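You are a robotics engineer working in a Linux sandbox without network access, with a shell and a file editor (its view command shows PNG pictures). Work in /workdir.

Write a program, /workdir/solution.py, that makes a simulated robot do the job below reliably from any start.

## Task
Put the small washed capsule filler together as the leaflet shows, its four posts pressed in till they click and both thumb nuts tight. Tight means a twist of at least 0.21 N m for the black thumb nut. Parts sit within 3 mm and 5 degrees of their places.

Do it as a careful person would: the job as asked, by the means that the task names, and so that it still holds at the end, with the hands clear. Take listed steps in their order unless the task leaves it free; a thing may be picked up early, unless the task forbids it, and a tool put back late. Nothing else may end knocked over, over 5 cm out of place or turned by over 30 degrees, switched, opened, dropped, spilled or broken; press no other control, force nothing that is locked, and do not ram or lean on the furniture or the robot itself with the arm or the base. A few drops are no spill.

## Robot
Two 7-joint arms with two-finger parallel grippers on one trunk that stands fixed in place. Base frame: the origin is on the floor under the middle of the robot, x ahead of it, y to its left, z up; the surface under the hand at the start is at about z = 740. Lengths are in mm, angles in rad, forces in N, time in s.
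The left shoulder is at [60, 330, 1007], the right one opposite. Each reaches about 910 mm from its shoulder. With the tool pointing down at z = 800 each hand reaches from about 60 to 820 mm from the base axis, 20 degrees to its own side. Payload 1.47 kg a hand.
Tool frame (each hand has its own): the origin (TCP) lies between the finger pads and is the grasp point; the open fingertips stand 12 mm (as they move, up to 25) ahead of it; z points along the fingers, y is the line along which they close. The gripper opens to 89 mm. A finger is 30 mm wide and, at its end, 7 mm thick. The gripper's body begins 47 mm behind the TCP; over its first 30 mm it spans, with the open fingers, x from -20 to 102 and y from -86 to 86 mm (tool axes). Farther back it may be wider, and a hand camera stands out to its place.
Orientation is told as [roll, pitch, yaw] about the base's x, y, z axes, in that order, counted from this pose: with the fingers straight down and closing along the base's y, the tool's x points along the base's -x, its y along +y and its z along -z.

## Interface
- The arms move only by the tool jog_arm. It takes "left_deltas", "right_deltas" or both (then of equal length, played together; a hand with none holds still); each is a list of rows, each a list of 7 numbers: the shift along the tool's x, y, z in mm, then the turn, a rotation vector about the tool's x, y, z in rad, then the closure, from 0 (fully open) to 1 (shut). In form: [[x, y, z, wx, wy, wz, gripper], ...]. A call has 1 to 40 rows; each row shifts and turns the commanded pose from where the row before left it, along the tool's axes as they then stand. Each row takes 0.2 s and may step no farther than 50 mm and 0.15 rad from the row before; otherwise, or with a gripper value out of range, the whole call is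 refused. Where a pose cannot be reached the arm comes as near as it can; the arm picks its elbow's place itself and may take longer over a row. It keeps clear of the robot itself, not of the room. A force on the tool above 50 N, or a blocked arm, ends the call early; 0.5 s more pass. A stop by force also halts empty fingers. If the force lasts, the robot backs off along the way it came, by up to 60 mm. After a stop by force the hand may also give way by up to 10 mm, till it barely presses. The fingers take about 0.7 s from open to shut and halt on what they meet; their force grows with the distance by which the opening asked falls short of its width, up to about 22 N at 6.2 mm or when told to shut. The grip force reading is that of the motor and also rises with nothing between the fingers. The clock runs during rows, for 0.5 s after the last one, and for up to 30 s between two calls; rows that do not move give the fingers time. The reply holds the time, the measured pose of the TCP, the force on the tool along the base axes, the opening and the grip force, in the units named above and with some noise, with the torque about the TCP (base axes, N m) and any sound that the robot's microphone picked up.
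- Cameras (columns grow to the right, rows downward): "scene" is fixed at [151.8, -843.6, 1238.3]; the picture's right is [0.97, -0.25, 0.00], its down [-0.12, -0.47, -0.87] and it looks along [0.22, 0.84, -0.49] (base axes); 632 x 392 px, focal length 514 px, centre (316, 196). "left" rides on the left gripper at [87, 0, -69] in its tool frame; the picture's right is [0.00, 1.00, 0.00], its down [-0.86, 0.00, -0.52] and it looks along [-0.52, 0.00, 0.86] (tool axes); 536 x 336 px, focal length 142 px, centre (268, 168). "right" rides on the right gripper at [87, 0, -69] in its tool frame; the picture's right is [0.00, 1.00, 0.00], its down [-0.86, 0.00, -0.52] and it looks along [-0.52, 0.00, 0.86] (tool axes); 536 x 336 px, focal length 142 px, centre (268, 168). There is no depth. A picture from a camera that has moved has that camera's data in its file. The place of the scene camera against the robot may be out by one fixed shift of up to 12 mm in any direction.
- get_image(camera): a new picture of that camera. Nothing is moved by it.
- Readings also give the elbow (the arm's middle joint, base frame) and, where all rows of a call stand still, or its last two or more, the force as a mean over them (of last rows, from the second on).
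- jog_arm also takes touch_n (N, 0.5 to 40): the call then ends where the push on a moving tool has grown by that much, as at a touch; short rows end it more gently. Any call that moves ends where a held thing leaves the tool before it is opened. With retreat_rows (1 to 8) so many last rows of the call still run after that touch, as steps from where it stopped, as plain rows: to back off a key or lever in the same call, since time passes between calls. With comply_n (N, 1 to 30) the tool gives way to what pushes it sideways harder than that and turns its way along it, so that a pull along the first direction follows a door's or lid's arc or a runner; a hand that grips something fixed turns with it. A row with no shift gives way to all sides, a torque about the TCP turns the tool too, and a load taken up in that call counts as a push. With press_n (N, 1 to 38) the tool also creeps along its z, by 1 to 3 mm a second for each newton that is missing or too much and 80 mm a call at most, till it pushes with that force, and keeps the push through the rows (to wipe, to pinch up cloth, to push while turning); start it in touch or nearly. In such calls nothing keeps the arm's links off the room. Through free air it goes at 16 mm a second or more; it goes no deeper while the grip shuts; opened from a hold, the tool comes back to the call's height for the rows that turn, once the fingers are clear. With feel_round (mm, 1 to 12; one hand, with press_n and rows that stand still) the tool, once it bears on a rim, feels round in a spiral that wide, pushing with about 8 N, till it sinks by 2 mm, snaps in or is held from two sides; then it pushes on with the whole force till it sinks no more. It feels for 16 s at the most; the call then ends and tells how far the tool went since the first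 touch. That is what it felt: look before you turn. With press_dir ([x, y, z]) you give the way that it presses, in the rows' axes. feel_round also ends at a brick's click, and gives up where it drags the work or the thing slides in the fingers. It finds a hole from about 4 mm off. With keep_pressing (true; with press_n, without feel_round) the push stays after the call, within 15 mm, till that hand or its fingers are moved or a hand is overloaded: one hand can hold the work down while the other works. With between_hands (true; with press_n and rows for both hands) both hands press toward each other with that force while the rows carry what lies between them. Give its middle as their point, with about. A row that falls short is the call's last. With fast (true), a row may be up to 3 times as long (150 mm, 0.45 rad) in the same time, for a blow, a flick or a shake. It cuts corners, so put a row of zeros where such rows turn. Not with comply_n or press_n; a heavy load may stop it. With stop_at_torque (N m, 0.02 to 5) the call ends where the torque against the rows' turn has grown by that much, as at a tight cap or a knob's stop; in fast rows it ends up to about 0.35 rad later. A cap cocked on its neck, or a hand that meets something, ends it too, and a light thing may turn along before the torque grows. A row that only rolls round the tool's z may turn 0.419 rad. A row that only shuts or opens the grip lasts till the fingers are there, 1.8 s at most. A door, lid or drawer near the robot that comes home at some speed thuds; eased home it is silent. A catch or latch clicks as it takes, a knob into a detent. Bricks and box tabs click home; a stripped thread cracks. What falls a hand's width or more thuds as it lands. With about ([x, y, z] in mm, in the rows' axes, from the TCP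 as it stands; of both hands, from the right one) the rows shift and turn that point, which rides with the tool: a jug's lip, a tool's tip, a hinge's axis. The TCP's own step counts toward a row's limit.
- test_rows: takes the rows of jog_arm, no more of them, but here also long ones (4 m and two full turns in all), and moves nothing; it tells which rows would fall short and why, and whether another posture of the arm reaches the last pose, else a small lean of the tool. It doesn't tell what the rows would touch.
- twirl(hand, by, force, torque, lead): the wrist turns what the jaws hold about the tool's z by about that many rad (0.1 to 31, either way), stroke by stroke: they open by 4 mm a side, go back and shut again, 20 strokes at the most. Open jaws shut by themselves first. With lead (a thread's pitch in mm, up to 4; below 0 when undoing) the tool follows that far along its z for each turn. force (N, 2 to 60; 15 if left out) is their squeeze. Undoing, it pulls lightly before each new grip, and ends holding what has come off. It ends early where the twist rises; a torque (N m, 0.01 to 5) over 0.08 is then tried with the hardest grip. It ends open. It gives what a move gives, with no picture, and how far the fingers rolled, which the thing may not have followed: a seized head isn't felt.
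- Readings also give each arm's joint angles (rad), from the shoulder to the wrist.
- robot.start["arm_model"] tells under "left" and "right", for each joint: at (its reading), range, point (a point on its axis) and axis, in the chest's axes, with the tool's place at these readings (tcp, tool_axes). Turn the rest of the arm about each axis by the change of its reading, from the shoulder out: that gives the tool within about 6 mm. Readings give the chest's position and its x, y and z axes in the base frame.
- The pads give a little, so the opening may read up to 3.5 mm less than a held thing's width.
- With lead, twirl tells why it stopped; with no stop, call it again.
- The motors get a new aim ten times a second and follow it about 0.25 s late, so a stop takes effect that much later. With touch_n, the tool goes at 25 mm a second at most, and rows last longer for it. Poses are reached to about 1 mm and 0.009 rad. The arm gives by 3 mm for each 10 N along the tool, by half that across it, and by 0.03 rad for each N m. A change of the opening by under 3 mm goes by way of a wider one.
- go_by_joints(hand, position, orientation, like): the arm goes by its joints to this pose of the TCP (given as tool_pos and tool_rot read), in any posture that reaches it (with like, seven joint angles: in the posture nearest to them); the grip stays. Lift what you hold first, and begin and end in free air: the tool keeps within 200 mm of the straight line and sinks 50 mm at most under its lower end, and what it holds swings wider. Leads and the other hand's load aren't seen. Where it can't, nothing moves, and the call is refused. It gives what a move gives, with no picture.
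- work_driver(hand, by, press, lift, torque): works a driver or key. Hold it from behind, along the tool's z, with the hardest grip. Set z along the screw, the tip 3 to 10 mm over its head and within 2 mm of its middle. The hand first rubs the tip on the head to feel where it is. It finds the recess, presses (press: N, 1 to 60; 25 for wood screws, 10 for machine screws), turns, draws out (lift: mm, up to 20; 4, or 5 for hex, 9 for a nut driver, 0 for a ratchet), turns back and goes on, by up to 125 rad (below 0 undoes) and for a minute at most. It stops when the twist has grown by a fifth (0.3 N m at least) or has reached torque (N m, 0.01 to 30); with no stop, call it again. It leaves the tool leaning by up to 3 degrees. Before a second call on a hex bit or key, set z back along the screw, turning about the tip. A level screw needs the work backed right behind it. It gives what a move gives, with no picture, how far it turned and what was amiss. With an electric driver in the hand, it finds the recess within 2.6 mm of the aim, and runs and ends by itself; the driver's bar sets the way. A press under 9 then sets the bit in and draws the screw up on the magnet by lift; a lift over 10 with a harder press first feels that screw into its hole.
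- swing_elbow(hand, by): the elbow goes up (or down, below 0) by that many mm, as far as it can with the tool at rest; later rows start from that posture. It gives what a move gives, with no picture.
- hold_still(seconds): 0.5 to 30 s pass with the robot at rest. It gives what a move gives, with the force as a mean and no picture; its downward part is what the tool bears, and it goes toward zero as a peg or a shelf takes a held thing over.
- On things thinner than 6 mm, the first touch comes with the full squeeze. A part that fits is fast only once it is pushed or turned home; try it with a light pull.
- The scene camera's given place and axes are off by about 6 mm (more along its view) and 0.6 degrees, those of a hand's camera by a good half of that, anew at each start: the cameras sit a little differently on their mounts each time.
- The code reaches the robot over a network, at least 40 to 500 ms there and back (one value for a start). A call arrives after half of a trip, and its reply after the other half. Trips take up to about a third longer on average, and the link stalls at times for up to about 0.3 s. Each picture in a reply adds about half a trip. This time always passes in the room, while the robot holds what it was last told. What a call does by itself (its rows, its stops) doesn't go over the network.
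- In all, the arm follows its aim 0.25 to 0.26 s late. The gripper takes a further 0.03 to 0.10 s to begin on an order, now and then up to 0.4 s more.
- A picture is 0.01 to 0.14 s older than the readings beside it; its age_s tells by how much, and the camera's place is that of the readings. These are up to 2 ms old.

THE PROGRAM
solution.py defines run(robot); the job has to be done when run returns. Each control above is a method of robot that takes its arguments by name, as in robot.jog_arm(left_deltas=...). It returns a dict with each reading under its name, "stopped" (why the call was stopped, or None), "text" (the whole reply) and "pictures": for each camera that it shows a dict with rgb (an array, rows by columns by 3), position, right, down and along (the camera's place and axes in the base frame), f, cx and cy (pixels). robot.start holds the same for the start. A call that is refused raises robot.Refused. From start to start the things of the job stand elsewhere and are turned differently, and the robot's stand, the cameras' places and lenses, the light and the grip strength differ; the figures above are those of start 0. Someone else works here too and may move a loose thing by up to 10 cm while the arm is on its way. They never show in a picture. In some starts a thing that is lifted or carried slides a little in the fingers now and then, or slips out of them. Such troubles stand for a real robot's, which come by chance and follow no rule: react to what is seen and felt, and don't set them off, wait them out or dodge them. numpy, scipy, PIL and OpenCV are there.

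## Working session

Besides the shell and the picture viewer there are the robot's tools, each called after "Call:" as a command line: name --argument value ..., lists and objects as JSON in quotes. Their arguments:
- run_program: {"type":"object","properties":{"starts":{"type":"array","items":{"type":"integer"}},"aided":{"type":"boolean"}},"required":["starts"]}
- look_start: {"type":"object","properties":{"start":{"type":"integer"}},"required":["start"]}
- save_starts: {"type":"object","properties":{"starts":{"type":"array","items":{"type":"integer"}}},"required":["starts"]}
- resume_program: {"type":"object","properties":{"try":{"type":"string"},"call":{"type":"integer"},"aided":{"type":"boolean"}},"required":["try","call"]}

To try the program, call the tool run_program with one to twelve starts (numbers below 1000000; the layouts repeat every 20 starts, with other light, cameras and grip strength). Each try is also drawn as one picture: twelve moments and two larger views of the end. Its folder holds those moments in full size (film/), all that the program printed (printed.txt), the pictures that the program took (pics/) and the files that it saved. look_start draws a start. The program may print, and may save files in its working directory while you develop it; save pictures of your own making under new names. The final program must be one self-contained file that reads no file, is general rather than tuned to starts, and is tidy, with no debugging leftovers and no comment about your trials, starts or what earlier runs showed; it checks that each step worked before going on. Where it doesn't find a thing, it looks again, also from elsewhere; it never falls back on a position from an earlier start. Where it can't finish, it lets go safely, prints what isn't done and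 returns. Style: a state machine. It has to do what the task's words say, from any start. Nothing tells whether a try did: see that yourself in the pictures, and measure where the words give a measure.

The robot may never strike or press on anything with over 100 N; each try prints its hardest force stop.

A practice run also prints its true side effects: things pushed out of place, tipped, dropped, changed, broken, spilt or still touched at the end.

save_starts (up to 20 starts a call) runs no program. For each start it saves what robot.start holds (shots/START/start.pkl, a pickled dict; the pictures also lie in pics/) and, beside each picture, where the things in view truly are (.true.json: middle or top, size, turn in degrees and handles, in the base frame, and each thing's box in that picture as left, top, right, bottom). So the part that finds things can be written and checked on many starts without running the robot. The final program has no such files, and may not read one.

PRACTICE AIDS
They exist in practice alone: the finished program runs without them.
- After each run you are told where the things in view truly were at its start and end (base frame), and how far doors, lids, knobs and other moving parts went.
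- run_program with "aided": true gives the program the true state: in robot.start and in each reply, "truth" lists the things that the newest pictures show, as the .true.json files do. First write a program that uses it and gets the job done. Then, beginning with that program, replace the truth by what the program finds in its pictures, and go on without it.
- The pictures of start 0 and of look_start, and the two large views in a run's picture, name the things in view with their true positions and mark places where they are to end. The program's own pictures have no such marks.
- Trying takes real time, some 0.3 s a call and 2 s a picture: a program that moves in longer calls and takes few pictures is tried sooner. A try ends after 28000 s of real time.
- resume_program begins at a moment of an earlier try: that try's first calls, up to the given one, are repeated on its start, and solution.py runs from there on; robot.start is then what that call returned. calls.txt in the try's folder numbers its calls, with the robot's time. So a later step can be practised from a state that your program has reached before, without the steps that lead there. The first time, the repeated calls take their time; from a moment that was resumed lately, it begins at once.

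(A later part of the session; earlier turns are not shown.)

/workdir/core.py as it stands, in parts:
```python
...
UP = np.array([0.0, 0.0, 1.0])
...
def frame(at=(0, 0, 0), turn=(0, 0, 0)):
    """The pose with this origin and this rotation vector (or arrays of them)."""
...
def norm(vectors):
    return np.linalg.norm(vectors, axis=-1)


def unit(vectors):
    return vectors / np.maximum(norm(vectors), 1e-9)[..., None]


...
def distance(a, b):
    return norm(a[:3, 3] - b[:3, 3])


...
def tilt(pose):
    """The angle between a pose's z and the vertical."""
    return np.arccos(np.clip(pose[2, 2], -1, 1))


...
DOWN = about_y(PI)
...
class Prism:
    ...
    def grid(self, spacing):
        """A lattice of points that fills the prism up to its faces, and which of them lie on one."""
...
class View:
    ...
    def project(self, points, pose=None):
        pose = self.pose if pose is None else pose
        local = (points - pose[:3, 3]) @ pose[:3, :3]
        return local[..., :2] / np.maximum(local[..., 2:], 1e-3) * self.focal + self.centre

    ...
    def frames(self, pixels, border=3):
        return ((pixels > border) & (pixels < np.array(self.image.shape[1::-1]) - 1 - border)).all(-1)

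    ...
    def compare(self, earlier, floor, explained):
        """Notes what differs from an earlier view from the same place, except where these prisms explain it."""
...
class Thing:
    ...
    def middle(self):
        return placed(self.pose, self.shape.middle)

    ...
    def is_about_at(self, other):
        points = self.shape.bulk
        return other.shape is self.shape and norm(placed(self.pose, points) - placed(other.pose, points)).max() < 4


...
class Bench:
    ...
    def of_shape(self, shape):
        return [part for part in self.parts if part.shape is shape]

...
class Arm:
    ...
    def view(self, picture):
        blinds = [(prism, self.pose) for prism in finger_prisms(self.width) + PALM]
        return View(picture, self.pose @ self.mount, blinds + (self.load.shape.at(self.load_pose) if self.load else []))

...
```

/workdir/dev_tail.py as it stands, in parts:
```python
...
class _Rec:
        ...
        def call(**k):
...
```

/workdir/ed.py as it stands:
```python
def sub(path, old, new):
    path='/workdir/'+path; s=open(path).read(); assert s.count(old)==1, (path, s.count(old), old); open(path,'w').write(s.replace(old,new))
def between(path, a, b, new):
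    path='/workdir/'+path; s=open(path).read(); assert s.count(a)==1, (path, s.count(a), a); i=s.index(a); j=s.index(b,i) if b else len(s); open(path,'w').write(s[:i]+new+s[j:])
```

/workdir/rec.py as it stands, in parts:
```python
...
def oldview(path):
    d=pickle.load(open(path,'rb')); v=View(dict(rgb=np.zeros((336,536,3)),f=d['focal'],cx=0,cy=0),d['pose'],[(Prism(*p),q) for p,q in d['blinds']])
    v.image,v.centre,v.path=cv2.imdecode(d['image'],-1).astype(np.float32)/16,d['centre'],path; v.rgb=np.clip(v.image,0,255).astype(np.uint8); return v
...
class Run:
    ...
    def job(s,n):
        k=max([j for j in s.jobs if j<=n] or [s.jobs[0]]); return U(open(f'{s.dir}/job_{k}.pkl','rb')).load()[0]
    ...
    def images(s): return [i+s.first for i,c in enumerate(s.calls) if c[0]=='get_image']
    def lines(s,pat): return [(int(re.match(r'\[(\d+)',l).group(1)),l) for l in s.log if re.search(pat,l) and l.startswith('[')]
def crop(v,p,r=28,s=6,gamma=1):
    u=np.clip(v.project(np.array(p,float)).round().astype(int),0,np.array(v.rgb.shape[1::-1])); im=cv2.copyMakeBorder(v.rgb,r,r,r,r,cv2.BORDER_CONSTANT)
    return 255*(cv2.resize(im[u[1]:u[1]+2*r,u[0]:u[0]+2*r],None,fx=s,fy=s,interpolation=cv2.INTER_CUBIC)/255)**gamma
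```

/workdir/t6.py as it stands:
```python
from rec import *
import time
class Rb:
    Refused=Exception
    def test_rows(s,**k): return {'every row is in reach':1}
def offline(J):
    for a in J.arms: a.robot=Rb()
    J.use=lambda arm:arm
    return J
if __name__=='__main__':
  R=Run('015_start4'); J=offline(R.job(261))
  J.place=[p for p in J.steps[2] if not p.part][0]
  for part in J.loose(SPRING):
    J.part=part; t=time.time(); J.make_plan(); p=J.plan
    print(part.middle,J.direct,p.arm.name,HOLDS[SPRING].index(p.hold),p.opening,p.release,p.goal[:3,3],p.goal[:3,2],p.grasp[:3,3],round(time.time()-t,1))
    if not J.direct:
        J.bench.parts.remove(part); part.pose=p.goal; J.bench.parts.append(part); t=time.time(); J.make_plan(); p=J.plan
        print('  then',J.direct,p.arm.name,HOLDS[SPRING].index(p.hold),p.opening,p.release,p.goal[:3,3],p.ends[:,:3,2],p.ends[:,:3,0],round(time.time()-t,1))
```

View /workdir/v/a.png

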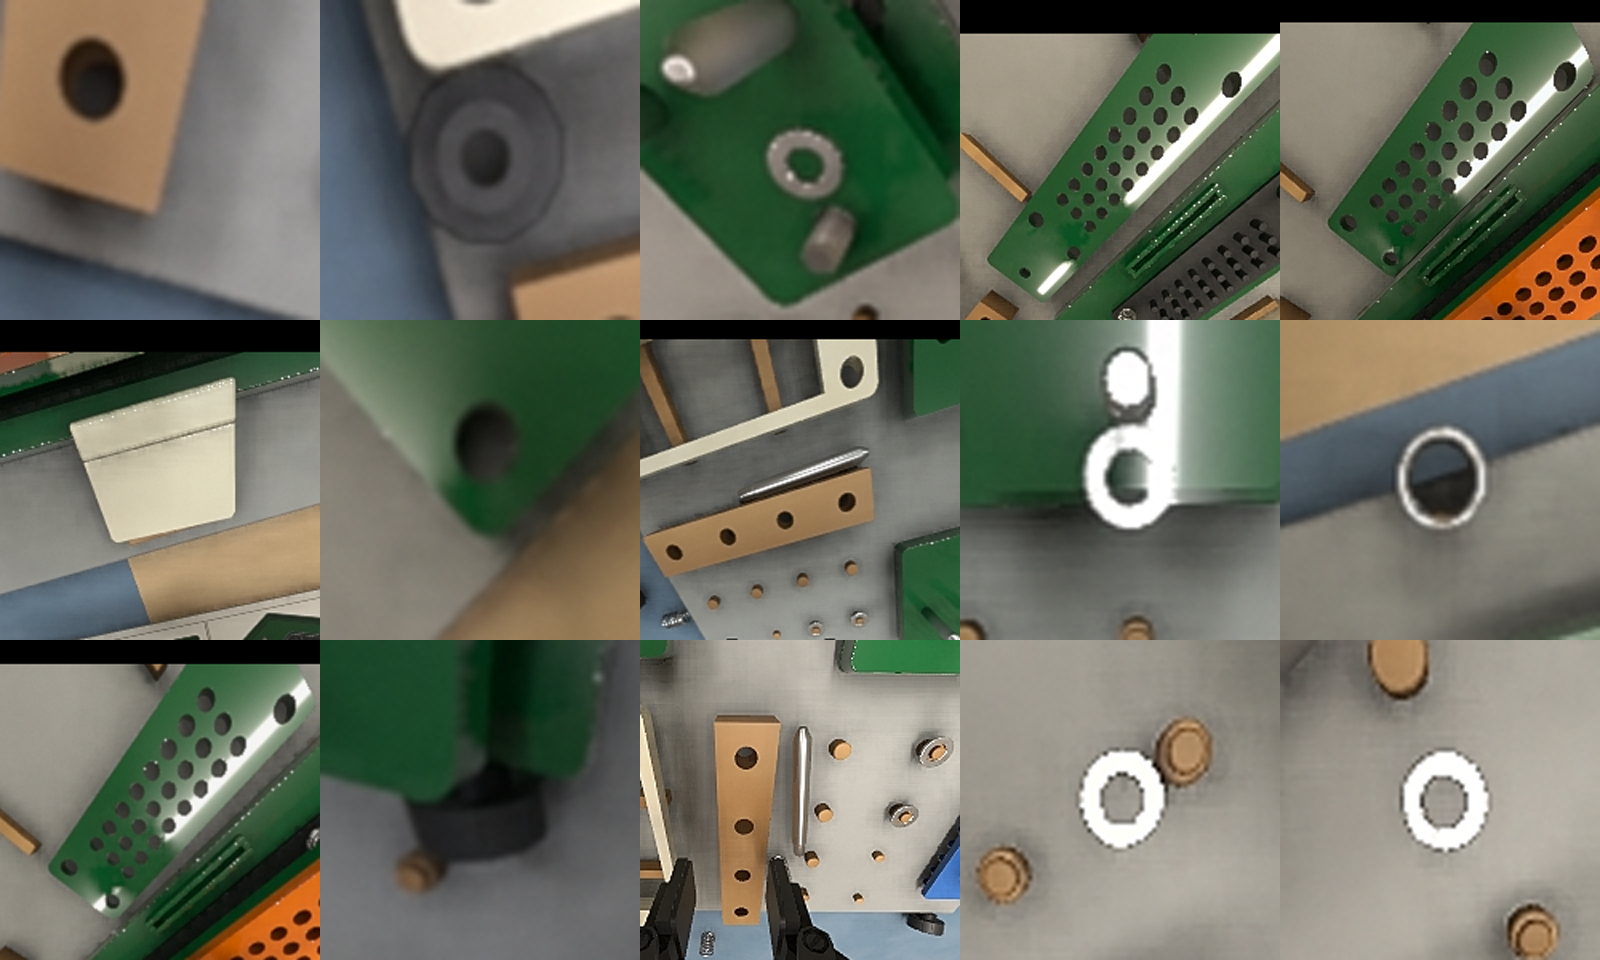

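```bash
cd /workdir && for c in "2009 290 300" "2002 572 579" "2004 307 312" "2012 529 534" "2016 438 445"; do set -- $c; echo "== $1"; ./L 030_start$1 $2 $3 'xxx' | sed 's/ F \[[^]]*\] M [-0-9.]*//' | cut -c1-170 | tail -9; done; cat > a_.py <<'EOF'
from dbg import *
for K,ns in ((2009,(291,293,297,298,306)),(2002,(572,578)),(2004,(311,)),(2012,(533,)),(2016,(438,444))):
    R=Run(f'030_start{K}')
    for n in ns:
        r=R.call(n)[2]; print(K,n,R.call(n)[0],r.get('right_joint angles'),r.get('right_elbow'))
m=R.calls[0][2]['arm_model']['right']; print([j['range'] for j in m['joints']] if 'joints' in m else m.keys())
EOF
OMP_NUM_THREADS=1 python a_.py
```

```text
== 2009
[297 534s] MISHAP the right arm does not get to its pose
[297 534s] >> search: the right arm does not get to its pose
[297 534s] RECOVER post 
[298 536s] jog r 3 [329.4 -479.7 1018.9] [-0.01 0. -0.9] w 88.5 
[299 536s] >> recover: it found no way there; nothing moved
[299 536s] RECOVER post 
[299 536s] CHOOSE post rss161/282
[299 536s] SEARCH post 
[300 538s] jog r 5 [279.6 -497.6 936.7] [0. 0. -1.15] w 88.5 
== 2002
[574 1102s] jog r 5 [559.7 64. 885.] [0. -0. -0.6] w 88.8 
[575 1103s] jog r 4 [559.7 63.9 885.1] [0. -0. -0.61] w 88.8 
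[576 1104s] jog r 4 [560.2 64.3 885.3] [0. -0. -0.62] w 88.8 
[577 1104s] jog r 4 [560.4 65. 885.] [0.01 0. -0.63] w 88.8 
[578 1105s] jog r 3 [560.6 65. 884.4] [0.01 0. -0.64] w 88.8 
[578 1105s] MISHAP the right arm does not get to its pose
[578 1105s] >> search: the right arm does not get to its pose
[578 1105s] RECOVER ejector plate 
[579 1109s] jog r 16 [326.6 -479.5 1022.1] [-0. -0.01 -0.9] w 88.8 
== 2004
[307 426s] jog r 17 [594. 43.1 882.] [0. 0. -1.58] w 88.8 
[308 426s] jog r 13 [593.2 43.9 882.] [0. 0. -1.6] w 88.8 
[309 427s] jog r 13 [592.3 45.2 881.8] [0.01 0.01 -1.61] w 88.8 
[310 428s] jog r 11 [591.4 46.3 882.6] [0.01 0.01 -1.64] w 88.8 
[311 429s] jog r 11 [590.4 47.5 882.4] [0.01 0.01 -1.65] w 88.8 
[311 429s] MISHAP the right arm does not get to its pose
[311 429s] >> search: the right arm does not get to its pose
[311 429s] RECOVER spring 
[312 433s] jog r 16 [332.2 -479.8 1019.7] [-0. -0. -0.91] w 88.8 
== 2012
[529 956s] jog r 4 [562.5 64.1 881.1] [0.01 0. -0.72] w 88.7 
[530 957s] jog r 3 [563.6 63.3 881.4] [0.01 0. -0.73] w 88.7 
[531 958s] jog r 3 [564.1 63.8 881.5] [0.01 0. -0.73] w 88.7 
[532 959s] jog r 3 [564. 63.8 881.7] [0.01 0. -0.73] w 88.7 
[533 960s] jog r 3 [563.8 65.4 881.2] [0.01 0. -0.73] w 88.7 
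[533 960s] MISHAP the right arm does not get to its pose
[533 960s] >> search: the right arm does not get to its pose
[533 960s] RECOVER long plate 
[534 964s] jog r 16 [330.5 -479.4 1018.3] [0. 0. -0.9] w 88.7 
== 2016
[440 661s] jog r 5 [226.1 -166.7 801.8] [-0.01 0. 0.26] w 28.7 
[441 662s] jog r 4 [226.1 -166.7 801.8] [-0.01 0. 0.26] w 28.7 
[442 663s] jog r 4 [226.1 -166.7 801.8] [-0.01 0. 0.26] w 28.7 
[443 664s] jog r 3 [226.1 -166.7 801.8] [-0.01 0. 0.26] w 28.7 
[444 665s] jog r 3 [226.1 -166.7 801.8] [-0.01 0. 0.26] w 28.7 
[444 665s] MISHAP the right arm does not get to its pose
[444 665s] >> pick: the right arm does not get to its pose
[444 665s] RECOVER spring 
[445 666s] jog r 2 [225.4 -166.3 811.] [-0.01 0. 0.26] w 28.7 
2009 291 jog_arm [1.161, -1.99, -0.81, 2.55, -1.147, 2.328, -1.428] [-17.7, -604.5, 922.5]
2009 293 jog_arm [1.159, -2.025, -0.806, 2.557, -1.161, 2.356, -1.407] [-14.7, -600.8, 910.8]
2009 297 jog_arm [1.159, -2.025, -0.806, 2.557, -1.161, 2.356, -1.407] [-14.7, -600.8, 910.8]
2009 298 jog_arm [1.354, -1.623, -0.749, 2.272, -1.004, 2.213, -1.592] [31.9, -623.9, 1028.7]
2009 306 jog_arm [1.342, -1.621, -0.75, 2.276, -1.0, 2.208, -1.592] [28.4, -622.8, 1032.9]
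2002 572 jog_arm [3.061, -1.272, -1.604, 1.288, -1.276, 1.623, -1.347] [344.9, -299.1, 1090.7]
2002 578 jog_arm [3.058, -1.269, -1.609, 1.297, -1.274, 1.609, -1.286] [345.5, -299.9, 1092.0]
2004 311 jog_arm [3.058, -1.29, -1.609, 1.216, -1.297, 1.62, -0.356] [343.7, -300.8, 1086.1]
2012 533 jog_arm [3.065, -1.274, -1.616, 1.279, -1.272, 1.606, -1.204] [346.9, -297.3, 1091.2]
2016 438 jog_arm [-1.211, 1.66, 1.77, 2.927, -1.395, 1.705, -1.682] [212.1, -584.2, 991.2]
2016 444 jog_arm [-1.211, 1.66, 1.77, 2.927, -1.395, 1.705, -1.682] [212.1, -584.2, 991.2]
dict_keys(['at', 'range', 'point', 'axis', 'slides', 'tcp', 'tool_axes'])
```

```bash
cd /workdir && cat > a_.py <<'EOF'
from dbg import *
def swivel(r,h):
    s=np.array([60,330 if h=='left' else -330,1007.]); p=frame(r[h+'_tool_pos'],Rotation.from_euler('xyz',r[h+'_tool_rot']).as_rotvec())@DOWN
    w=p[:3,3]-230*p[:3,2]; a=unit(w-s); e=np.array(r[h+'_elbow'])-s; e-=a*(e@a); up=unit(UP-a*a[2]); side=np.cross(a,up)
    return np.degrees(np.arctan2(e@side,e@up)),norm(w-s)
for K in (2002,2009,2016,2019):
    R=Run(f'030_start{K}'); out=[]; last=999
    for n,(name,k,r) in enumerate(R.calls):
        if 'right_elbow' in r and n<700:
            s,d=swivel(r,'right')
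            if abs(s-last)>14: out.append(f"{n}:{s:.0f}({d:.0f},j1 {r['right_joint angles'][0]:.1f},j2 {r['right_joint angles'][1]:.1f})"); last=s
    print(K,' '.join(out[:26]))
m=R.calls[0][2]['arm_model']['right']; print(np.array(m['range']).T); print(np.array(m['point']).T,np.array(m['axis']).T,m['at'],m['tcp'])
EOF
OMP_NUM_THREADS=1 python a_.py
```

```text
2002 0:28(489,j1 1.4,j2 -0.5) 2:2(393,j1 -0.5,j2 -0.6) 20:23(632,j1 0.6,j2 0.8) 23:1(425,j1 -0.0,j2 0.0) 26:18(562,j1 0.5,j2 0.5) 29:-4(345,j1 0.3,j2 -0.1) 35:12(242,j1 -0.0,j2 -0.9) 41:-3(505,j1 0.1,j2 0.2) 93:14(337,j1 1.0,j2 -0.4) 114:-11(617,j1 1.1,j2 0.6) 130:8(325,j1 1.2,j2 -0.4) 140:-9(598,j1 1.2,j2 0.5) 156:9(317,j1 1.1,j2 -0.5) 165:-5(527,j1 1.0,j2 0.2) 187:12(294,j1 1.0,j2 -0.6) 201:-5(531,j1 0.5,j2 0.3) 226:15(314,j1 0.7,j2 -0.5) 239:43(242,j1 0.5,j2 -1.1) 244:25(506,j1 1.9,j2 -0.5) 264:-45(301,j1 2.8,j2 0.9) 267:-30(296,j1 2.7,j2 0.8) 273:-45(290,j1 2.9,j2 1.0) 277:-23(531,j1 1.1,j2 0.5) 281:18(396,j1 1.4,j2 -0.4) 289:2(442,j1 2.0,j2 -0.0) 292:-19(518,j1 1.6,j2 0.4)
2009 0:45(449,j1 1.6,j2 -0.8) 2:2(393,j1 -0.5,j2 -0.6) 35:35(278,j1 -0.0,j2 -0.9) 38:15(395,j1 0.5,j2 -0.3) 41:-18(522,j1 0.6,j2 0.4) 47:13(380,j1 0.9,j2 -0.3) 59:-16(558,j1 1.0,j2 0.4) 77:-30(654,j1 1.3,j2 0.8) 80:42(305,j1 0.6,j2 -0.8) 94:24(372,j1 2.4,j2 -0.4) 102:52(305,j1 1.3,j2 -1.0) 112:36(440,j1 2.0,j2 -0.6) 115:55(520,j1 2.0,j2 -0.9) 166:24(307,j1 1.2,j2 -0.6) 171:7(237,j1 1.2,j2 -0.4) 225:24(330,j1 0.8,j2 -0.7) 227:91(278,j1 0.6,j2 -1.7) 247:77(453,j1 2.3,j2 -1.3) 291:116(316,j1 1.2,j2 -2.0) 298:101(393,j1 1.4,j2 -1.6) 300:117(313,j1 1.2,j2 -2.0) 306:101(392,j1 1.3,j2 -1.6) 308:118(314,j1 1.2,j2 -2.0) 314:101(393,j1 1.4,j2 -1.6) 316:117(314,j1 1.2,j2 -2.0) 322:98(389,j1 1.3,j2 -1.6)
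2016 0:-23(494,j1 -1.1,j2 -0.4) 2:2(394,j1 -0.4,j2 -0.6) 23:37(353,j1 -1.3,j2 0.7) 26:-21(482,j1 -1.2,j2 -0.4) 29:12(260,j1 -1.8,j2 0.4) 35:95(270,j1 -2.6,j2 1.8) 53:76(358,j1 -0.8,j2 1.3) 199:59(603,j1 -0.1,j2 1.1) 225:44(408,j1 -1.0,j2 0.8) 249:28(475,j1 -0.9,j2 0.5) 279:71(453,j1 -0.9,j2 1.2) 304:57(403,j1 -0.7,j2 1.0) 308:39(388,j1 -0.6,j2 0.7) 327:54(446,j1 -1.0,j2 0.9) 346:73(287,j1 -1.3,j2 1.3) 349:32(289,j1 -1.2,j2 0.6) 355:82(244,j1 -1.6,j2 1.5) 448:1(394,j1 -0.5,j2 -0.6) 457:-48(289,j1 -0.1,j2 -0.9) 460:-11(286,j1 0.3,j2 -0.4) 462:-27(236,j1 0.2,j2 -0.7) 470:14(550,j1 0.1,j2 0.4) 492:-1(422,j1 -0.4,j2 -0.1) 522:16(516,j1 0.2,j2 0.5) 534:-20(304,j1 0.2,j2 -0.6) 536:-3(367,j1 0.1,j2 -0.1)
2019 0:39(460,j1 1.3,j2 -0.8) 2:2(394,j1 -0.5,j2 -0.6) 20:16(573,j1 0.4,j2 0.6) 23:37(390,j1 -1.2,j2 0.6) 29:-19(290,j1 -0.0,j2 -0.4) 32:-37(340,j1 -0.4,j2 -0.7) 35:-3(306,j1 -0.8,j2 -0.5) 59:15(610,j1 -0.1,j2 0.6) 80:0(376,j1 0.4,j2 -0.0) 363:-17(659,j1 0.6,j2 0.7) 375:-3(485,j1 0.7,j2 0.1) 435:21(298,j1 0.6,j2 -0.7) 437:7(375,j1 1.1,j2 -0.3) 447:-18(612,j1 0.8,j2 0.6) 453:18(301,j1 0.7,j2 -0.5) 476:-4(409,j1 1.0,j2 0.1) 479:12(345,j1 0.9,j2 -0.3) 485:-4(411,j1 1.1,j2 0.1) 488:14(337,j1 1.1,j2 -0.3) 494:-3(408,j1 1.2,j2 0.1) 497:18(303,j1 1.0,j2 -0.4) 512:-1(402,j1 1.3,j2 0.0) 514:54(392,j1 0.8,j2 -1.0) 595:8(281,j1 0.5,j2 -0.4) 636:-8(470,j1 0.5,j2 0.3) 680:9(282,j1 0.4,j2 -0.4)
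[[-3.05 -2.02 -3.05 -0.05 -3.05 -1.66 -3.05]
 [ 3.05  2.06  3.05  3.16  3.05  3.11  3.05]]
[[  60.    60.     3.4   43.4  319.4  319.4  377.3]
 [-330.  -330.  -526.  -507.2 -317.  -317.  -267.7]
 [   0.     0.   210.3  238.6  343.4  343.4  246.4]] [[ 0.   -0.96 -0.19 -0.62  0.76 -0.65  0.  ]
 [ 0.    0.28 -0.67  0.65  0.65  0.76 -0.  ]
 [ 1.    0.    0.72  0.44  0.1  -0.   -1.  ]] [1.28945, -0.77021, -0.68644, 2.09806, -0.46094, 1.67447, -2.43473] [377.5, -267.8, 96.6]
```

```bash
cd /workdir && cat > a_.py <<'EOF'
from dbg import *
ims=[]
for K,n0,n1,name,p in ((2002,198,230,'post',(379,-46,772)),(2002,1046,1075,'washer',(443,-50,808)),(2012,656,700,'washer',(444,-52,808)),(2009,197,230,'post',(355,-94,767)),(2017,603,680,'nut',(512,-131,765))):
    R=Run(f'030_start{K}'); J=offline(R.job(n0+6))
    c={(tuple(x['centre']),x['yaw'],x['tilt']) for m in R.images() if n0<m<=n1+150*(name=='washer') for x in (lambda t:(t['things'] if isinstance(t,dict) else t) or [])(R.call(m)[2].get('truth')) if name in x['name']}
    print(K,sorted(c))
    vs=[R.view(m,J) for m in R.images() if n0<m<=n1]; p=np.array(p,float)
    vs=sorted(vs,key=lambda v:norm(v.eye-p)+1000*(not v.frames(v.project(p),25)))
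    for v in vs[:2]: ims.append(crop(v,p,50,3))
grid(ims,'v/a.png',5,1)
EOF
OMP_NUM_THREADS=1 python a_.py; W=150 ./S 030_start2009 165 230 'load shift' | head -22
```

```text
2002 [((427.0, 130.0, 802.0), -75.0, 0), ((463.0, -10.0, 802.0), -84.0, 0), ((463.0, 130.0, 802.0), -75.0, 0)]
2002 [((442.0, -86.0, 753.0), 122.0, 180), ((445.0, 172.0, 808.0), -46.0, 0)]
2012 [((445.0, 172.0, 808.0), -89.0, 0), ((458.0, -93.0, 759.0), -88.0, 90)]
2009 [((345.0, -325.0, 795.0), -90.0, 0), ((360.0, -93.0, 767.0), -80.0, 74), ((426.0, -110.0, 842.0), -76.0, 1), ((427.0, -110.0, 802.0), -76.0, 0), ((463.0, -110.0, 802.0), -73.0, 0)]
2017 [((494.0, 122.0, 824.0), -22.0, 0)]
169 confirm True post m0.3 [345.3 -284.9 795.5] yaw0.1 tilt0.0 err[0.3 0.0 0.5] tt 0
170 plan right direct hold 3 open 24 18
197 >> seat: the post does not find its way
211 >> post in place
212 plan right direct hold 0 open 24 18
226 cand post m0.2 [396.6 -245.1 795.9] yaw-1.7 tilt0.2 
226 confirm False post m0.6 [353.0 -292.7 838.0] yaw6.4 tilt0.6 
226 >> the post is no longer where it was
```

View /workdir/v/a.png

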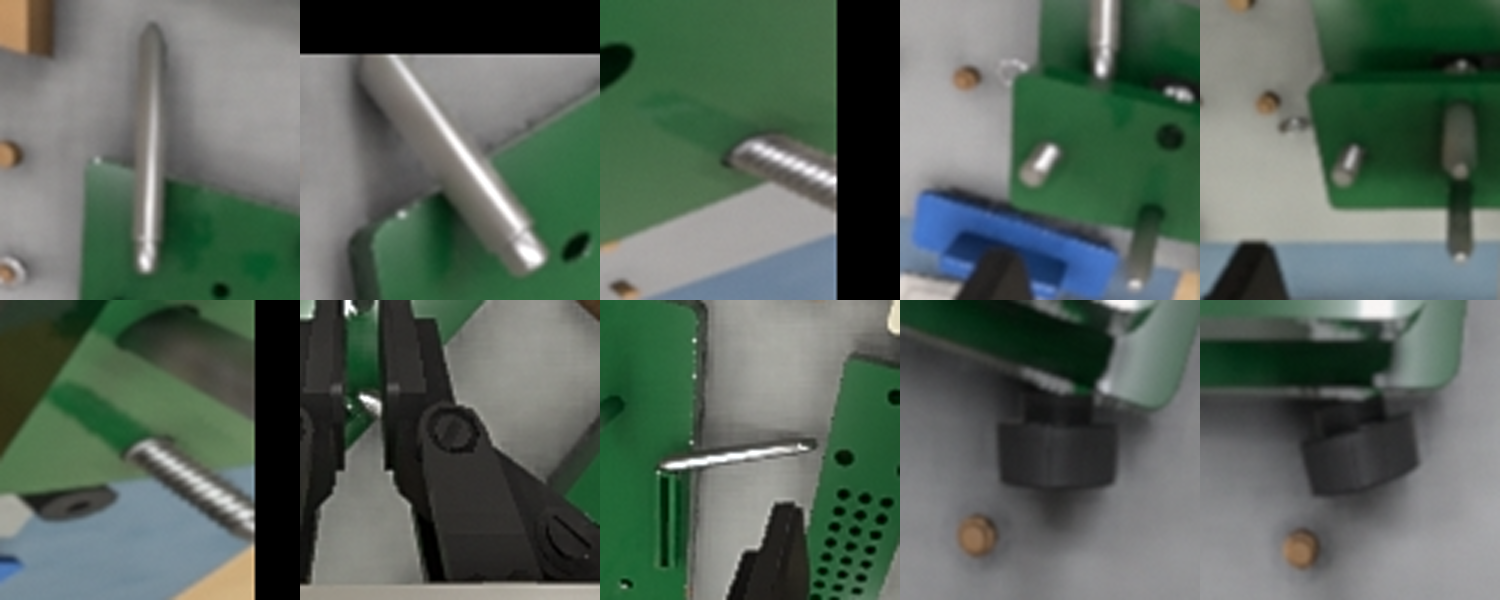

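```bash
cd /workdir && sed -n 1,275p src/d_vision.py
```

```text
# ---------------------------------------------------------------- pictures

def ramp(values, low, high):
    return np.clip((values - low) / (high - low), 0, 1)


def blurred(image, sigma):
    return cv2.GaussianBlur(image, (0, 0), sigma)


def sampled(image, pixels, how=cv2.INTER_LINEAR):
    """An image's values at a two-dimensional array of pixel positions; zero outside it."""
    return cv2.remap(image, pixels.astype(np.float32), None, how)


def edge_field(image, sigma):
    """Per pixel, the doubled angle of the colour gradient as a vector: long on thin clear edges, short on shading."""
    gx, gy = (cv2.Sobel(image, -1, *order) / 8 for order in ((1, 0), (0, 1)))
    xx, xy, yy = dot(gx, gx), dot(gx, gy), dot(gy, gy)
    vectors = np.stack([xx - yy, 2 * xy], -1) / (xx + yy + 10 ** 2)[..., None]
    return 1.4 * (blurred(vectors, sigma) - blurred(vectors, 2 * sigma + 3))


def doubled(normals):
    x, y = normals[..., 0], normals[..., 1]
    return np.stack([x * x - y * y, 2 * x * y], -1)


def camera_pose(picture):
    axes = np.stack([picture["right"], picture["down"], picture["along"]], 1)
    return frame(picture["position"], Rotation.from_matrix(axes).as_rotvec())


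class View:
    """A picture, the pose of its camera, and the prisms of the hand that stand in its way."""

    def __init__(self, picture, pose, blinds=()):
        self.image = blurred(picture["rgb"].astype(np.float32), 0.6)
        self.focal = picture["f"]
        self.centre = np.array([picture["cx"], picture["cy"]]) - 0.5
        self.pose = pose
        self.blinds = list(blinds)
        self.changed = self.compared = np.zeros(self.image.shape[:2], np.float32)
        self.cache = {}

    @property
    def eye(self):
        return self.pose[:3, 3]

    def without(self, shape):
        """The same view, for looking at the held shape that stands in its way."""
        view = copy.copy(self)
        view.blinds = [(prism, pose) for prism, pose in self.blinds if prism not in shape.prisms + shape.studs]
        return view

    def project(self, points, pose=None):
        pose = self.pose if pose is None else pose
        local = (points - pose[:3, 3]) @ pose[:3, :3]
        return local[..., :2] / np.maximum(local[..., 2:], 1e-3) * self.focal + self.centre

    def project_edges(self, points, ways):
        """The pixels of edge points, and the normals of their edges in the picture."""
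        pixels = self.project(points)
        along = unit(self.project(points + 0.3 * ways) - pixels)
        return pixels, along[..., ::-1] * (1, -1)

    def frames(self, pixels, border=3):
        return ((pixels > border) & (pixels < np.array(self.image.shape[1::-1]) - 1 - border)).all(-1)

    def clear_of(self, prisms):
        """Per pixel, 1 where neither the picture's rim nor any of these prisms is near."""
        mask = np.pad(np.ones(np.array(self.image.shape[:2]) - 2, np.float32), 1)
        for prism, pose in prisms:
            corners = placed(pose, prism.grid(40)[0])
            corners = corners[placed(inv(self.pose), corners)[:, 2] > 1]
            if len(corners):
                cv2.fillConvexPoly(mask, cv2.convexHull(np.clip(self.project(corners), -5e3, 5e3).astype(np.int32)), 0)
        return cv2.erode(mask, np.ones((7, 7)))

    def unblocked(self):
        if "unblocked" not in self.cache:
            self.cache["unblocked"] = self.clear_of(self.blinds)
        return self.cache["unblocked"]

    def compare(self, earlier, floor, explained):
        """Notes what differs from an earlier view from the same place, except where these prisms explain it."""
        rows, columns = np.indices(self.image.shape[:2])
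        local = np.dstack([columns - self.centre[0], rows - self.centre[1], 0 * rows + self.focal])
        rays = unit(turned(self.pose, local))
        pixels = earlier.project(self.eye + rays * (floor - self.eye[2]) / np.minimum(rays[..., 2:], -0.1))
        before = sampled(earlier.image, pixels) * np.median(self.image) / np.median(earlier.image)
        low, high = (spread(before, np.ones((3, 3))) for spread in (cv2.erode, cv2.dilate))
        self.changed = ramp(norm(self.image - np.clip(self.image, low, high)) / np.median(self.image), 0.04, 0.16)
        self.compared = self.clear_of(explained + self.blinds) * sampled(earlier.unblocked(), pixels)
        self.cache = {}

    def news(self, reach=0):
        """Per pixel, from 0 to 1, whether it can show something that an earlier view did not."""
        return 1 - self.compared * (1 - cv2.dilate(self.changed, np.ones((2 * reach + 1,) * 2)))

    def edges(self, sigma):
        if sigma not in self.cache:
            self.cache[sigma] = edge_field(self.image, sigma) * blurred(self.news(2), sigma)[..., None]
        return self.cache[sigma]

    def likeness(self, colour):
        """Per pixel, from 0 to 1, how much it looks like this material.  Any change may be steel or bare card."""
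        if self.cache.get("colour") != colour:
            like = self.material(colour) * self.news(1)
            if colour in ("steel", "none"):
                like = np.maximum(like, self.changed * self.compared)
            self.cache.update(colour=colour, likeness=blurred(like.astype(np.float32), 1.0))
        return self.cache["likeness"]

    def material(self, colour):
        red, green, blue = np.moveaxis(self.image + 8, -1, 0)
        bright = np.maximum(np.maximum(red, green), blue)
        dull = np.minimum(np.minimum(red, green), blue)
        usual = np.median(bright[:len(bright) // 2 + 30])
        grey = ramp(dull / bright, 0.5, 0.7)
        if colour == "green":
            return ramp(1 - np.maximum(red, blue) / green, 0.05, 0.25)
        if colour == "orange":
            return ramp(1 - blue / red, 0.62, 0.75) * ramp(red / usual, 0.6, 0.9)
        if colour == "blue":
            return ramp(1 - red / blue, 0.45, 0.6) * ramp(1 - green / blue, 0.2, 0.35)
        if colour == "black":
            return ramp(bright / np.percentile(bright[:len(bright) // 2 + 30], 75), 0.72, 0.48) * grey
        if colour == "cream":
            return ramp(dull / usual, 0.75, 1.0) * grey
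        if colour == "none":
            return np.zeros_like(red)
        ground = cv2.medianBlur(np.clip(self.image, 0, 255).astype(np.uint8), 45)
        stands_out = ramp(norm(self.image - ground) / usual, 0.05, 0.25) * grey
        if colour == "steel":
            glare = np.maximum(ramp(1 - np.maximum(red, blue) / green, 0.02, 0.08), ramp(blurred(dull, 1.5), 200, 235))
            return 0.5 * stands_out * (1 - glare)
        glitter = np.sqrt(np.maximum(cv2.cornerMinEigenVal(dull / usual, 5), 0))
        return (stands_out + 2 * ramp(glitter, 0.008, 0.05) * blurred(grey, 1.0)) / 3

    def edge_near(self, pixels, normals, reach):
        """Along each normal: the way to the nearest clear edge, in pixels, and from 0 to 1 how clear it is."""
        steps = np.arange(-reach - 1, reach + 1.01, 0.25)
        profile = sampled(self.image, pixels[:, None] + steps[:, None] * normals[:, None], cv2.INTER_CUBIC)
        slope, steps = norm(profile[:, 4:] - profile[:, :-4]), steps[2:-2]
        before, here, after = slope[:, :-2], slope[:, 1:-1], slope[:, 2:]
        peaks = np.where((here >= before) & (here >= after), here, 0)
        best = np.argmax(peaks * np.exp(-0.5 * (steps[1:-1] / (0.7 * reach)) ** 2), 1)
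        a, b, c, peak = (values[np.arange(len(best)), best] for values in (before, here, after, peaks))
        way = steps[1:-1][best] + 0.125 * np.clip((a - c) / (a - 2 * b + c - 1e-6), -2, 2)
        return way, ramp(peak, 3, 25)


# ---------------------------------------------------------------- fitting shapes to pictures

def nudged(pose, shape, steps, axes):
    """A pose shifted and turned about the shape's middle by six numbers each, given along these axes."""
    pivot = moved_to(axes, placed(pose, shape.middle))
    return pivot @ frame(steps[..., :3], steps[..., 3:]) @ inv(pivot) @ pose


@dataclass
class Sight:
    """What one view can see of a shape, in the shape's frame."""
    view: View
    points: np.ndarray
    ways: np.ndarray
    bulk: np.ndarray
    halo: np.ndarray


def sights_of(shape, pose, views, others):
    """For each view that sees the shape at about this pose, the edges and the material that nothing hides."""
    sights = []
    for view in views:
        eye = placed(inv(pose), view.eye)
        points, ways = shape.contour(eye)
        room = others + view.blinds
        at, inner = placed(pose, points), placed(pose, shape.bulk)
        seen = view.frames(view.project(at)) & ~Solids(room + shape.at(pose)).hide(view.eye, at)
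        covers = [(prism, pose) for prism in shape.covers]
        bare = view.frames(view.project(inner)) & ~Solids(room + covers).hide(view.eye, inner)
        halo = shape.surround(eye)
        free = ~Solids(view.blinds).hide(view.eye, placed(pose, halo))
        if seen.sum() >= 8 and bare.any() and free.any():
            sights.append(Sight(view, points[seen], ways[seen], shape.bulk[bare], halo[free]))
    return sights


def agreement(shape, poses, sights, sigma, most=90):
    """How well the pictures bear out each pose: by the edges' directions, and by the material's look."""
    edges, looks, weights = [], [], []
    for sight in sights:
        some = np.linspace(0, len(sight.points) - 1, min(most, len(sight.points))).astype(int)
        pixels, normals = sight.view.project_edges(placed(poses, sight.points[some]), turned(poses, sight.ways[some]))
        edges.append(dot(sampled(sight.view.edges(sigma), pixels), doubled(normals)).mean(1))
        inside, beside = (sampled(sight.view.likeness(shape.colour), sight.view.project(placed(poses, cloud))).mean(1)
                          for cloud in (sight.bulk, sight.halo))
        looks.append(inside - beside)
        weights.append(len(sight.points) / norm(sight.view.eye - poses[0, :3, 3]))
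    return np.average(edges, 0, weights), np.average(looks, 0, weights)


def home_in(shape, pose, views, others, spread, axes=np.eye(4), crowd=500):
    """The pose within about this spread that the pictures bear out best, by a shrinking random search."""
    rng = np.random.default_rng(0)
    spread = np.asarray(spread, float)
    mean, cov = np.zeros(6), np.diag(spread ** 2)
    for round_, sigma in enumerate(np.repeat((2.5, 1.4, 0.7), 3)):
        if round_ % 3 == 0:
            sights = sights_of(shape, nudged(pose, shape, mean, axes), views, others)
            if not sights:
                return pose
        steps = rng.multivariate_normal(mean, cov, crowd * (4 if round_ == 0 else 1), check_valid="ignore")
        edges, looks = agreement(shape, nudged(pose, shape, steps, axes), sights, sigma)
        merit = edges + looks - 0.003 * ((steps / spread) ** 2).sum(1)
        best = steps[np.argsort(-merit)[:crowd // 20]]
        mean, cov = best[:len(best) // 2].mean(0), 1.3 * np.cov(best.T) + 0.05 * cov
    return nudged(pose, shape, mean, axes)


def measure_edges(sight, pose, reach):
    """Where the picture shows each of the sight's edge points: pixel, normal and weight."""
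    pixels, normals = sight.view.project_edges(placed(pose, sight.points), turned(pose, sight.ways))
    way, clear = sight.view.edge_near(pixels, normals, reach)
    return pixels + way[:, None] * normals, normals, clear


def sharpen(shape, pose, views, others, spread, axes=np.eye(4)):
    """The pose that lays the shape's edges on those of the pictures to a fraction of a pixel."""
    steps = np.zeros(6)
    for reach in (2.5, 1.5, 1.5):
        now = nudged(pose, shape, steps, axes)
        sights = sights_of(shape, now, views, others)
        found = [measure_edges(sight, now, reach) for sight in sights]

        def misfit(trial):
            there = nudged(pose, shape, trial, axes)
            errors = [weight * dot(sight.view.project(placed(there, sight.points)) - pixels, normals)
                      for sight, (pixels, normals, weight) in zip(sights, found)]
            return np.concatenate([softened(error) for error in errors] + [trial / spread])

        steps = least_squares(misfit, steps, x_scale=spread, max_nfev=12).x
    return nudged(pose, shape, steps, axes)


def softened(errors):
    """Pixel errors rescaled so that least squares minds the large ones little."""
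    return np.sign(errors) * np.sqrt(np.log1p((errors / 0.5) ** 2))


def evidence(shape, pose, views, others):
    """How well the edges and the material's look bear a pose out; both zero where nothing sees it."""
    sights = sights_of(shape, pose, views, others)
    if not sights:
        return 0.0, 0.0
    edges, looks = agreement(shape, pose[None], sights, 0.7, most=1000)
    return edges[0], looks[0]


def snugness(shape, pose, views, others):
    """The share of the shape's edges that have a clear edge of their own direction within a pixel."""
    shares, weights = [0.0], [1e-9]
    for sight in sights_of(shape, pose, views, others):
        pixels, normals = sight.view.project_edges(placed(pose, sight.points), turned(pose, sight.ways))
        way, clear = sight.view.edge_near(pixels, normals, 1.5)
        shown = unit(sampled(sight.view.edges(0.7), (pixels + way[:, None] * normals)[None])[0])
        shares.append(np.mean(clear * np.maximum(dot(shown, doubled(normals)), 0) ** 2 * np.exp(-(way / 0.7) ** 2)))
        weights.append(len(pixels) / norm(sight.view.eye - pose[:3, 3]))
    return np.average(shares, weights=weights)


def fit_mount(shape, pose, views, tools, mount):
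    """The camera's pose on the tool with which all views of a level shape at a known height agree, and its pose."""
    seen = []
```

```bash
cd /workdir && cat > drops.py <<'EOF'
# recorded searches after drops: (run, job number at SEARCH, true middle or None)
from dbg import *
def cases(pat='030_start*'):
    for d in sorted(glob.glob('/workdir/runs/'+pat)):
        R=Run(d.split('/')[-1])
        for n,l in R.lines('DROP'):
            s=[m for m,_ in R.lines(r'\] SEARCH') if n<=m<n+8]
            if s: yield R,s[0],l.split('DROP')[1]
def load(R,n):
    J=offline(R.job(n)); nxt=[j for j in R.jobs if j>n][0]; J2=R.job(nxt)
    views=[]; then,now=J.as_surveyed,J.bench.parts
    moved=[t for a,b in ((then,now),(now,then)) for t in a if not any(t.is_about_at(o) for o in b)]
    for m in R.images():
        if n<m<=nxt:
            v=oldview(f'{R.dir}/view_{m}.pkl'); e=min((s[1] for s in J.stations),key=lambda s:np.abs(s.pose-v.pose).sum())
            if distance(e.pose,v.pose)<4: v.compare(e,J.bench.board_top,[i for t in moved for i in t.prisms]); views.append(v)
    return J,J2,views,nxt
if __name__=='__main__':
  out={}
  for R,n,l in cases():
    J,J2,views,nxt=load(R,n); sh=J.place.shape
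    key={'thumb nut':'nut','long plate':'long','scraper card':'card'}.get(sh.name,sh.name.split()[0])
    c={(tuple(x['centre']),x['tilt']) for m in R.images() if n<m<=nxt+20 for x in (lambda t:(t['things'] if isinstance(t,dict) else t) or [])(R.call(m)[2].get('truth')) if key in x['name']}
    known=[p.middle for p in J.bench.of_shape(sh)]
    c=[x for x in c if all(norm(k-x[0])>9 for k in known)]; c.sort(key=lambda x:norm((J.lost_at-x[0])[:2]))
    new=[p for p in J2.bench.of_shape(sh) if all(norm(k-p.middle)>5 for k in known)]
    print(R.dir[-4:],n,sh.name,J.lost_at.round(),len(views),'true',c[:1],'found',[(p.middle.round(),round(np.degrees(tilt(p.pose))),round(float(p.merit),2)) for p in new])
EOF
OMP_NUM_THREADS=1 python drops.py | sed 's/array//g; s/\.0\b//g; s/\.\([],]\| \)/\1/g'
```

```text
2002 200 post [413 -43 870] 7 true [] found [(([ 354, -189,  808]), 14, 0.73)]
2002 563 ejector plate [407 160 881] 2 true [((449, 224, 780), 3)] found []
2002 700 spring [425 130 884] 7 true [((424, 116, 785), 0)] found [(([424, 116, 785]), 0, 1.09)]
2002 932 long plate [330  56 901] 6 true [((319, 55, 768), 12)] found [(([320,  58, 760]), 0, 0.9)]
2002 1048 washer [443 -50 851] 5 true [((442, -86, 753), 180)] found [(([322,  63, 752]), 0, 0.71)]
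2002 1561 thumb nut [ 365 -191  855] 7 true [] found [(([ 310, -241,  756]), 0, 1.19)]
2004 478 spring [560  40 882] 6 true [((549, 20, 780), 0)] found [(([548,  20, 781]), 0, 1.38)]
2004 651 washer [549  14 873] 6 true [((548, 15, 808), 180)] found [(([547,  15, 808]), 0, 1.16)]
2004 1057 tamper [556  73 888] 5 true [((672, 39, 762), 58)] found [(([679,  39, 767]), 18, 0.96)]
2005 659 long plate [441 -83 897] 6 true [((442, -84, 758), 0)] found [(([442, -84, 758]), 0, 1.7)]
2005 1024 capping plate [444 -89 878] 6 true [((456, -72, 757), 0)] found [(([456, -72, 756]), 0, 1.35)]
2009 114 post [ 434 -136  890] 6 true [((360, -93, 767), 74)] found [(([ 353, -293,  838]), 1, 0.62)]Traceback (most recent call last):
  File "/workdir/drops.py", line 21, in <module>
    J,J2,views,nxt=load(R,n); sh=J.place.shape
                   ~~~~^^^^^
  File "/workdir/drops.py", line 15, in load
    v=oldview(f'{R.dir}/view_{m}.pkl'); e=min((s[1] for s in J.stations),key=lambda s:np.abs(s.pose-v.pose).sum())
  File "/workdir/rec.py", line 10, in oldview
    d=pickle.load(open(path,'rb')); v=View(dict(rgb=np.zeros((336,536,3)),f=d['focal'],cx=0,cy=0),d['pose'],[(Prism(*p),q) for p,q in d['blinds']])
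                  ~~~~^^^^^^^^^^^
FileNotFoundError: [Errno 2] No such file or directory: '/workdir/runs/030_start2009/view_401.pkl'
```

```bash
cd /workdir && python - <<'EOF'
from ed import *
sub('drops.py','''    for m in R.images():
        if n<m<=nxt:''','''    for m in range(n+1,nxt+1):
        if os.path.exists(f'{R.dir}/view_{m}.pkl'):''')
sub('drops.py','from dbg import *','from dbg import *\nimport os')
sub('drops.py',"for R,n,l in cases():","for R,n,l in cases('030_start20[01][2679]'):\n    if R.dir[-4:]=='2002' or (R.dir[-4:]=='2009' and n<200): continue")
EOF
OMP_NUM_THREADS=1 python drops.py | sed 's/array//g; s/\.0\b//g; s/\.\([],]\| \)/\1/g'; sed -i "s/cases('030_start20\[01\]\[2679\]')/cases('030_start2015')/" drops.py;  OMP_NUM_THREADS=1 python drops.py | sed 's/array//g; s/\.0\b//g; s/\.\([],]\| \)/\1/g'
```

```text
2009 399 spring [ 463 -108  883] 6 true [((492, -74, 762), 0)] found [(([493, -75, 762]), 0, 1.01)]
2009 667 long plate [336 -38 899] 6 true [((345, -39, 880), 0)] found [(([327, -60, 760]), 1, 0.81)]
2009 878 thumb nut [ 254 -116  862] 6 true [] found [(([ 198, -167,  748]), 0, 1.56)]
2012 111 post [412  29 862] 6 true [((358, 9, 757), 90)] found [(([257, -27, 795]), 0, 0.53)]
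2012 511 long plate [389 -26 885] 5 true [((372, 10, 784), 6)] found []
2012 660 washer [444 -54 850] 15 true [((458, -93, 759), 90)] found [(([218,  13, 741]), 0, 0.67)]
2012 1376 thumb nut [445 -52 858] 5 true [((429, -115, 760), 0)] found [(([ 429, -115,  761]), 0, 1.45)]
2012 1447 middle plate [285 253 819] 4 true [((275, 285, 768), 0)] found [(([276, 285, 769]), 0, 1.6)]
2016 814 capping plate [346 -40 877] 6 true [((348, -20, 757), 0)] found [(([348, -21, 758]), 0, 1.51)]
2017 221 ejector plate [518 183 882] 4 true [((548, 224, 772), 0)] found [(([548, 223, 773]), 0, 1.05)]
2017 373 spring [447 -88 883] 7 true [((395, -110, 762), 0)] found [(([ 395, -110,  763]), 0, 1.03)]
2019 114 post [ 483 -134  890] 6 true [((459, -176, 774), 76)] found [(([ 437, -141,  800]), 14, 0.57)]
2019 282 post [ 418 -217  864] 7 true [((431, -237, 757), 90)] found [(([ 437, -139,  801]), 15, 0.49)]
2019 798 washer [ 495 -170  867] 4 true [((498, -218, 753), 180)] found [(([ 498, -218,  752]), 0, 0.76)]
2015 126 post [ 355 -160  866] 6 true [((324, -178, 757), 90)] found [(([ 319, -180,  756]), 93, 0.62)]
2015 862 washer [445  83 868] 6 true [((447, 10, 808), 180)] found [(([447,   9, 808]), 0, 0.93)]
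2015 1001 washer [ 445 -100  851] 5 true [((445, -115, 808), 0)] found [(([ 324, -140,  753]), 0, 0.89)]
```

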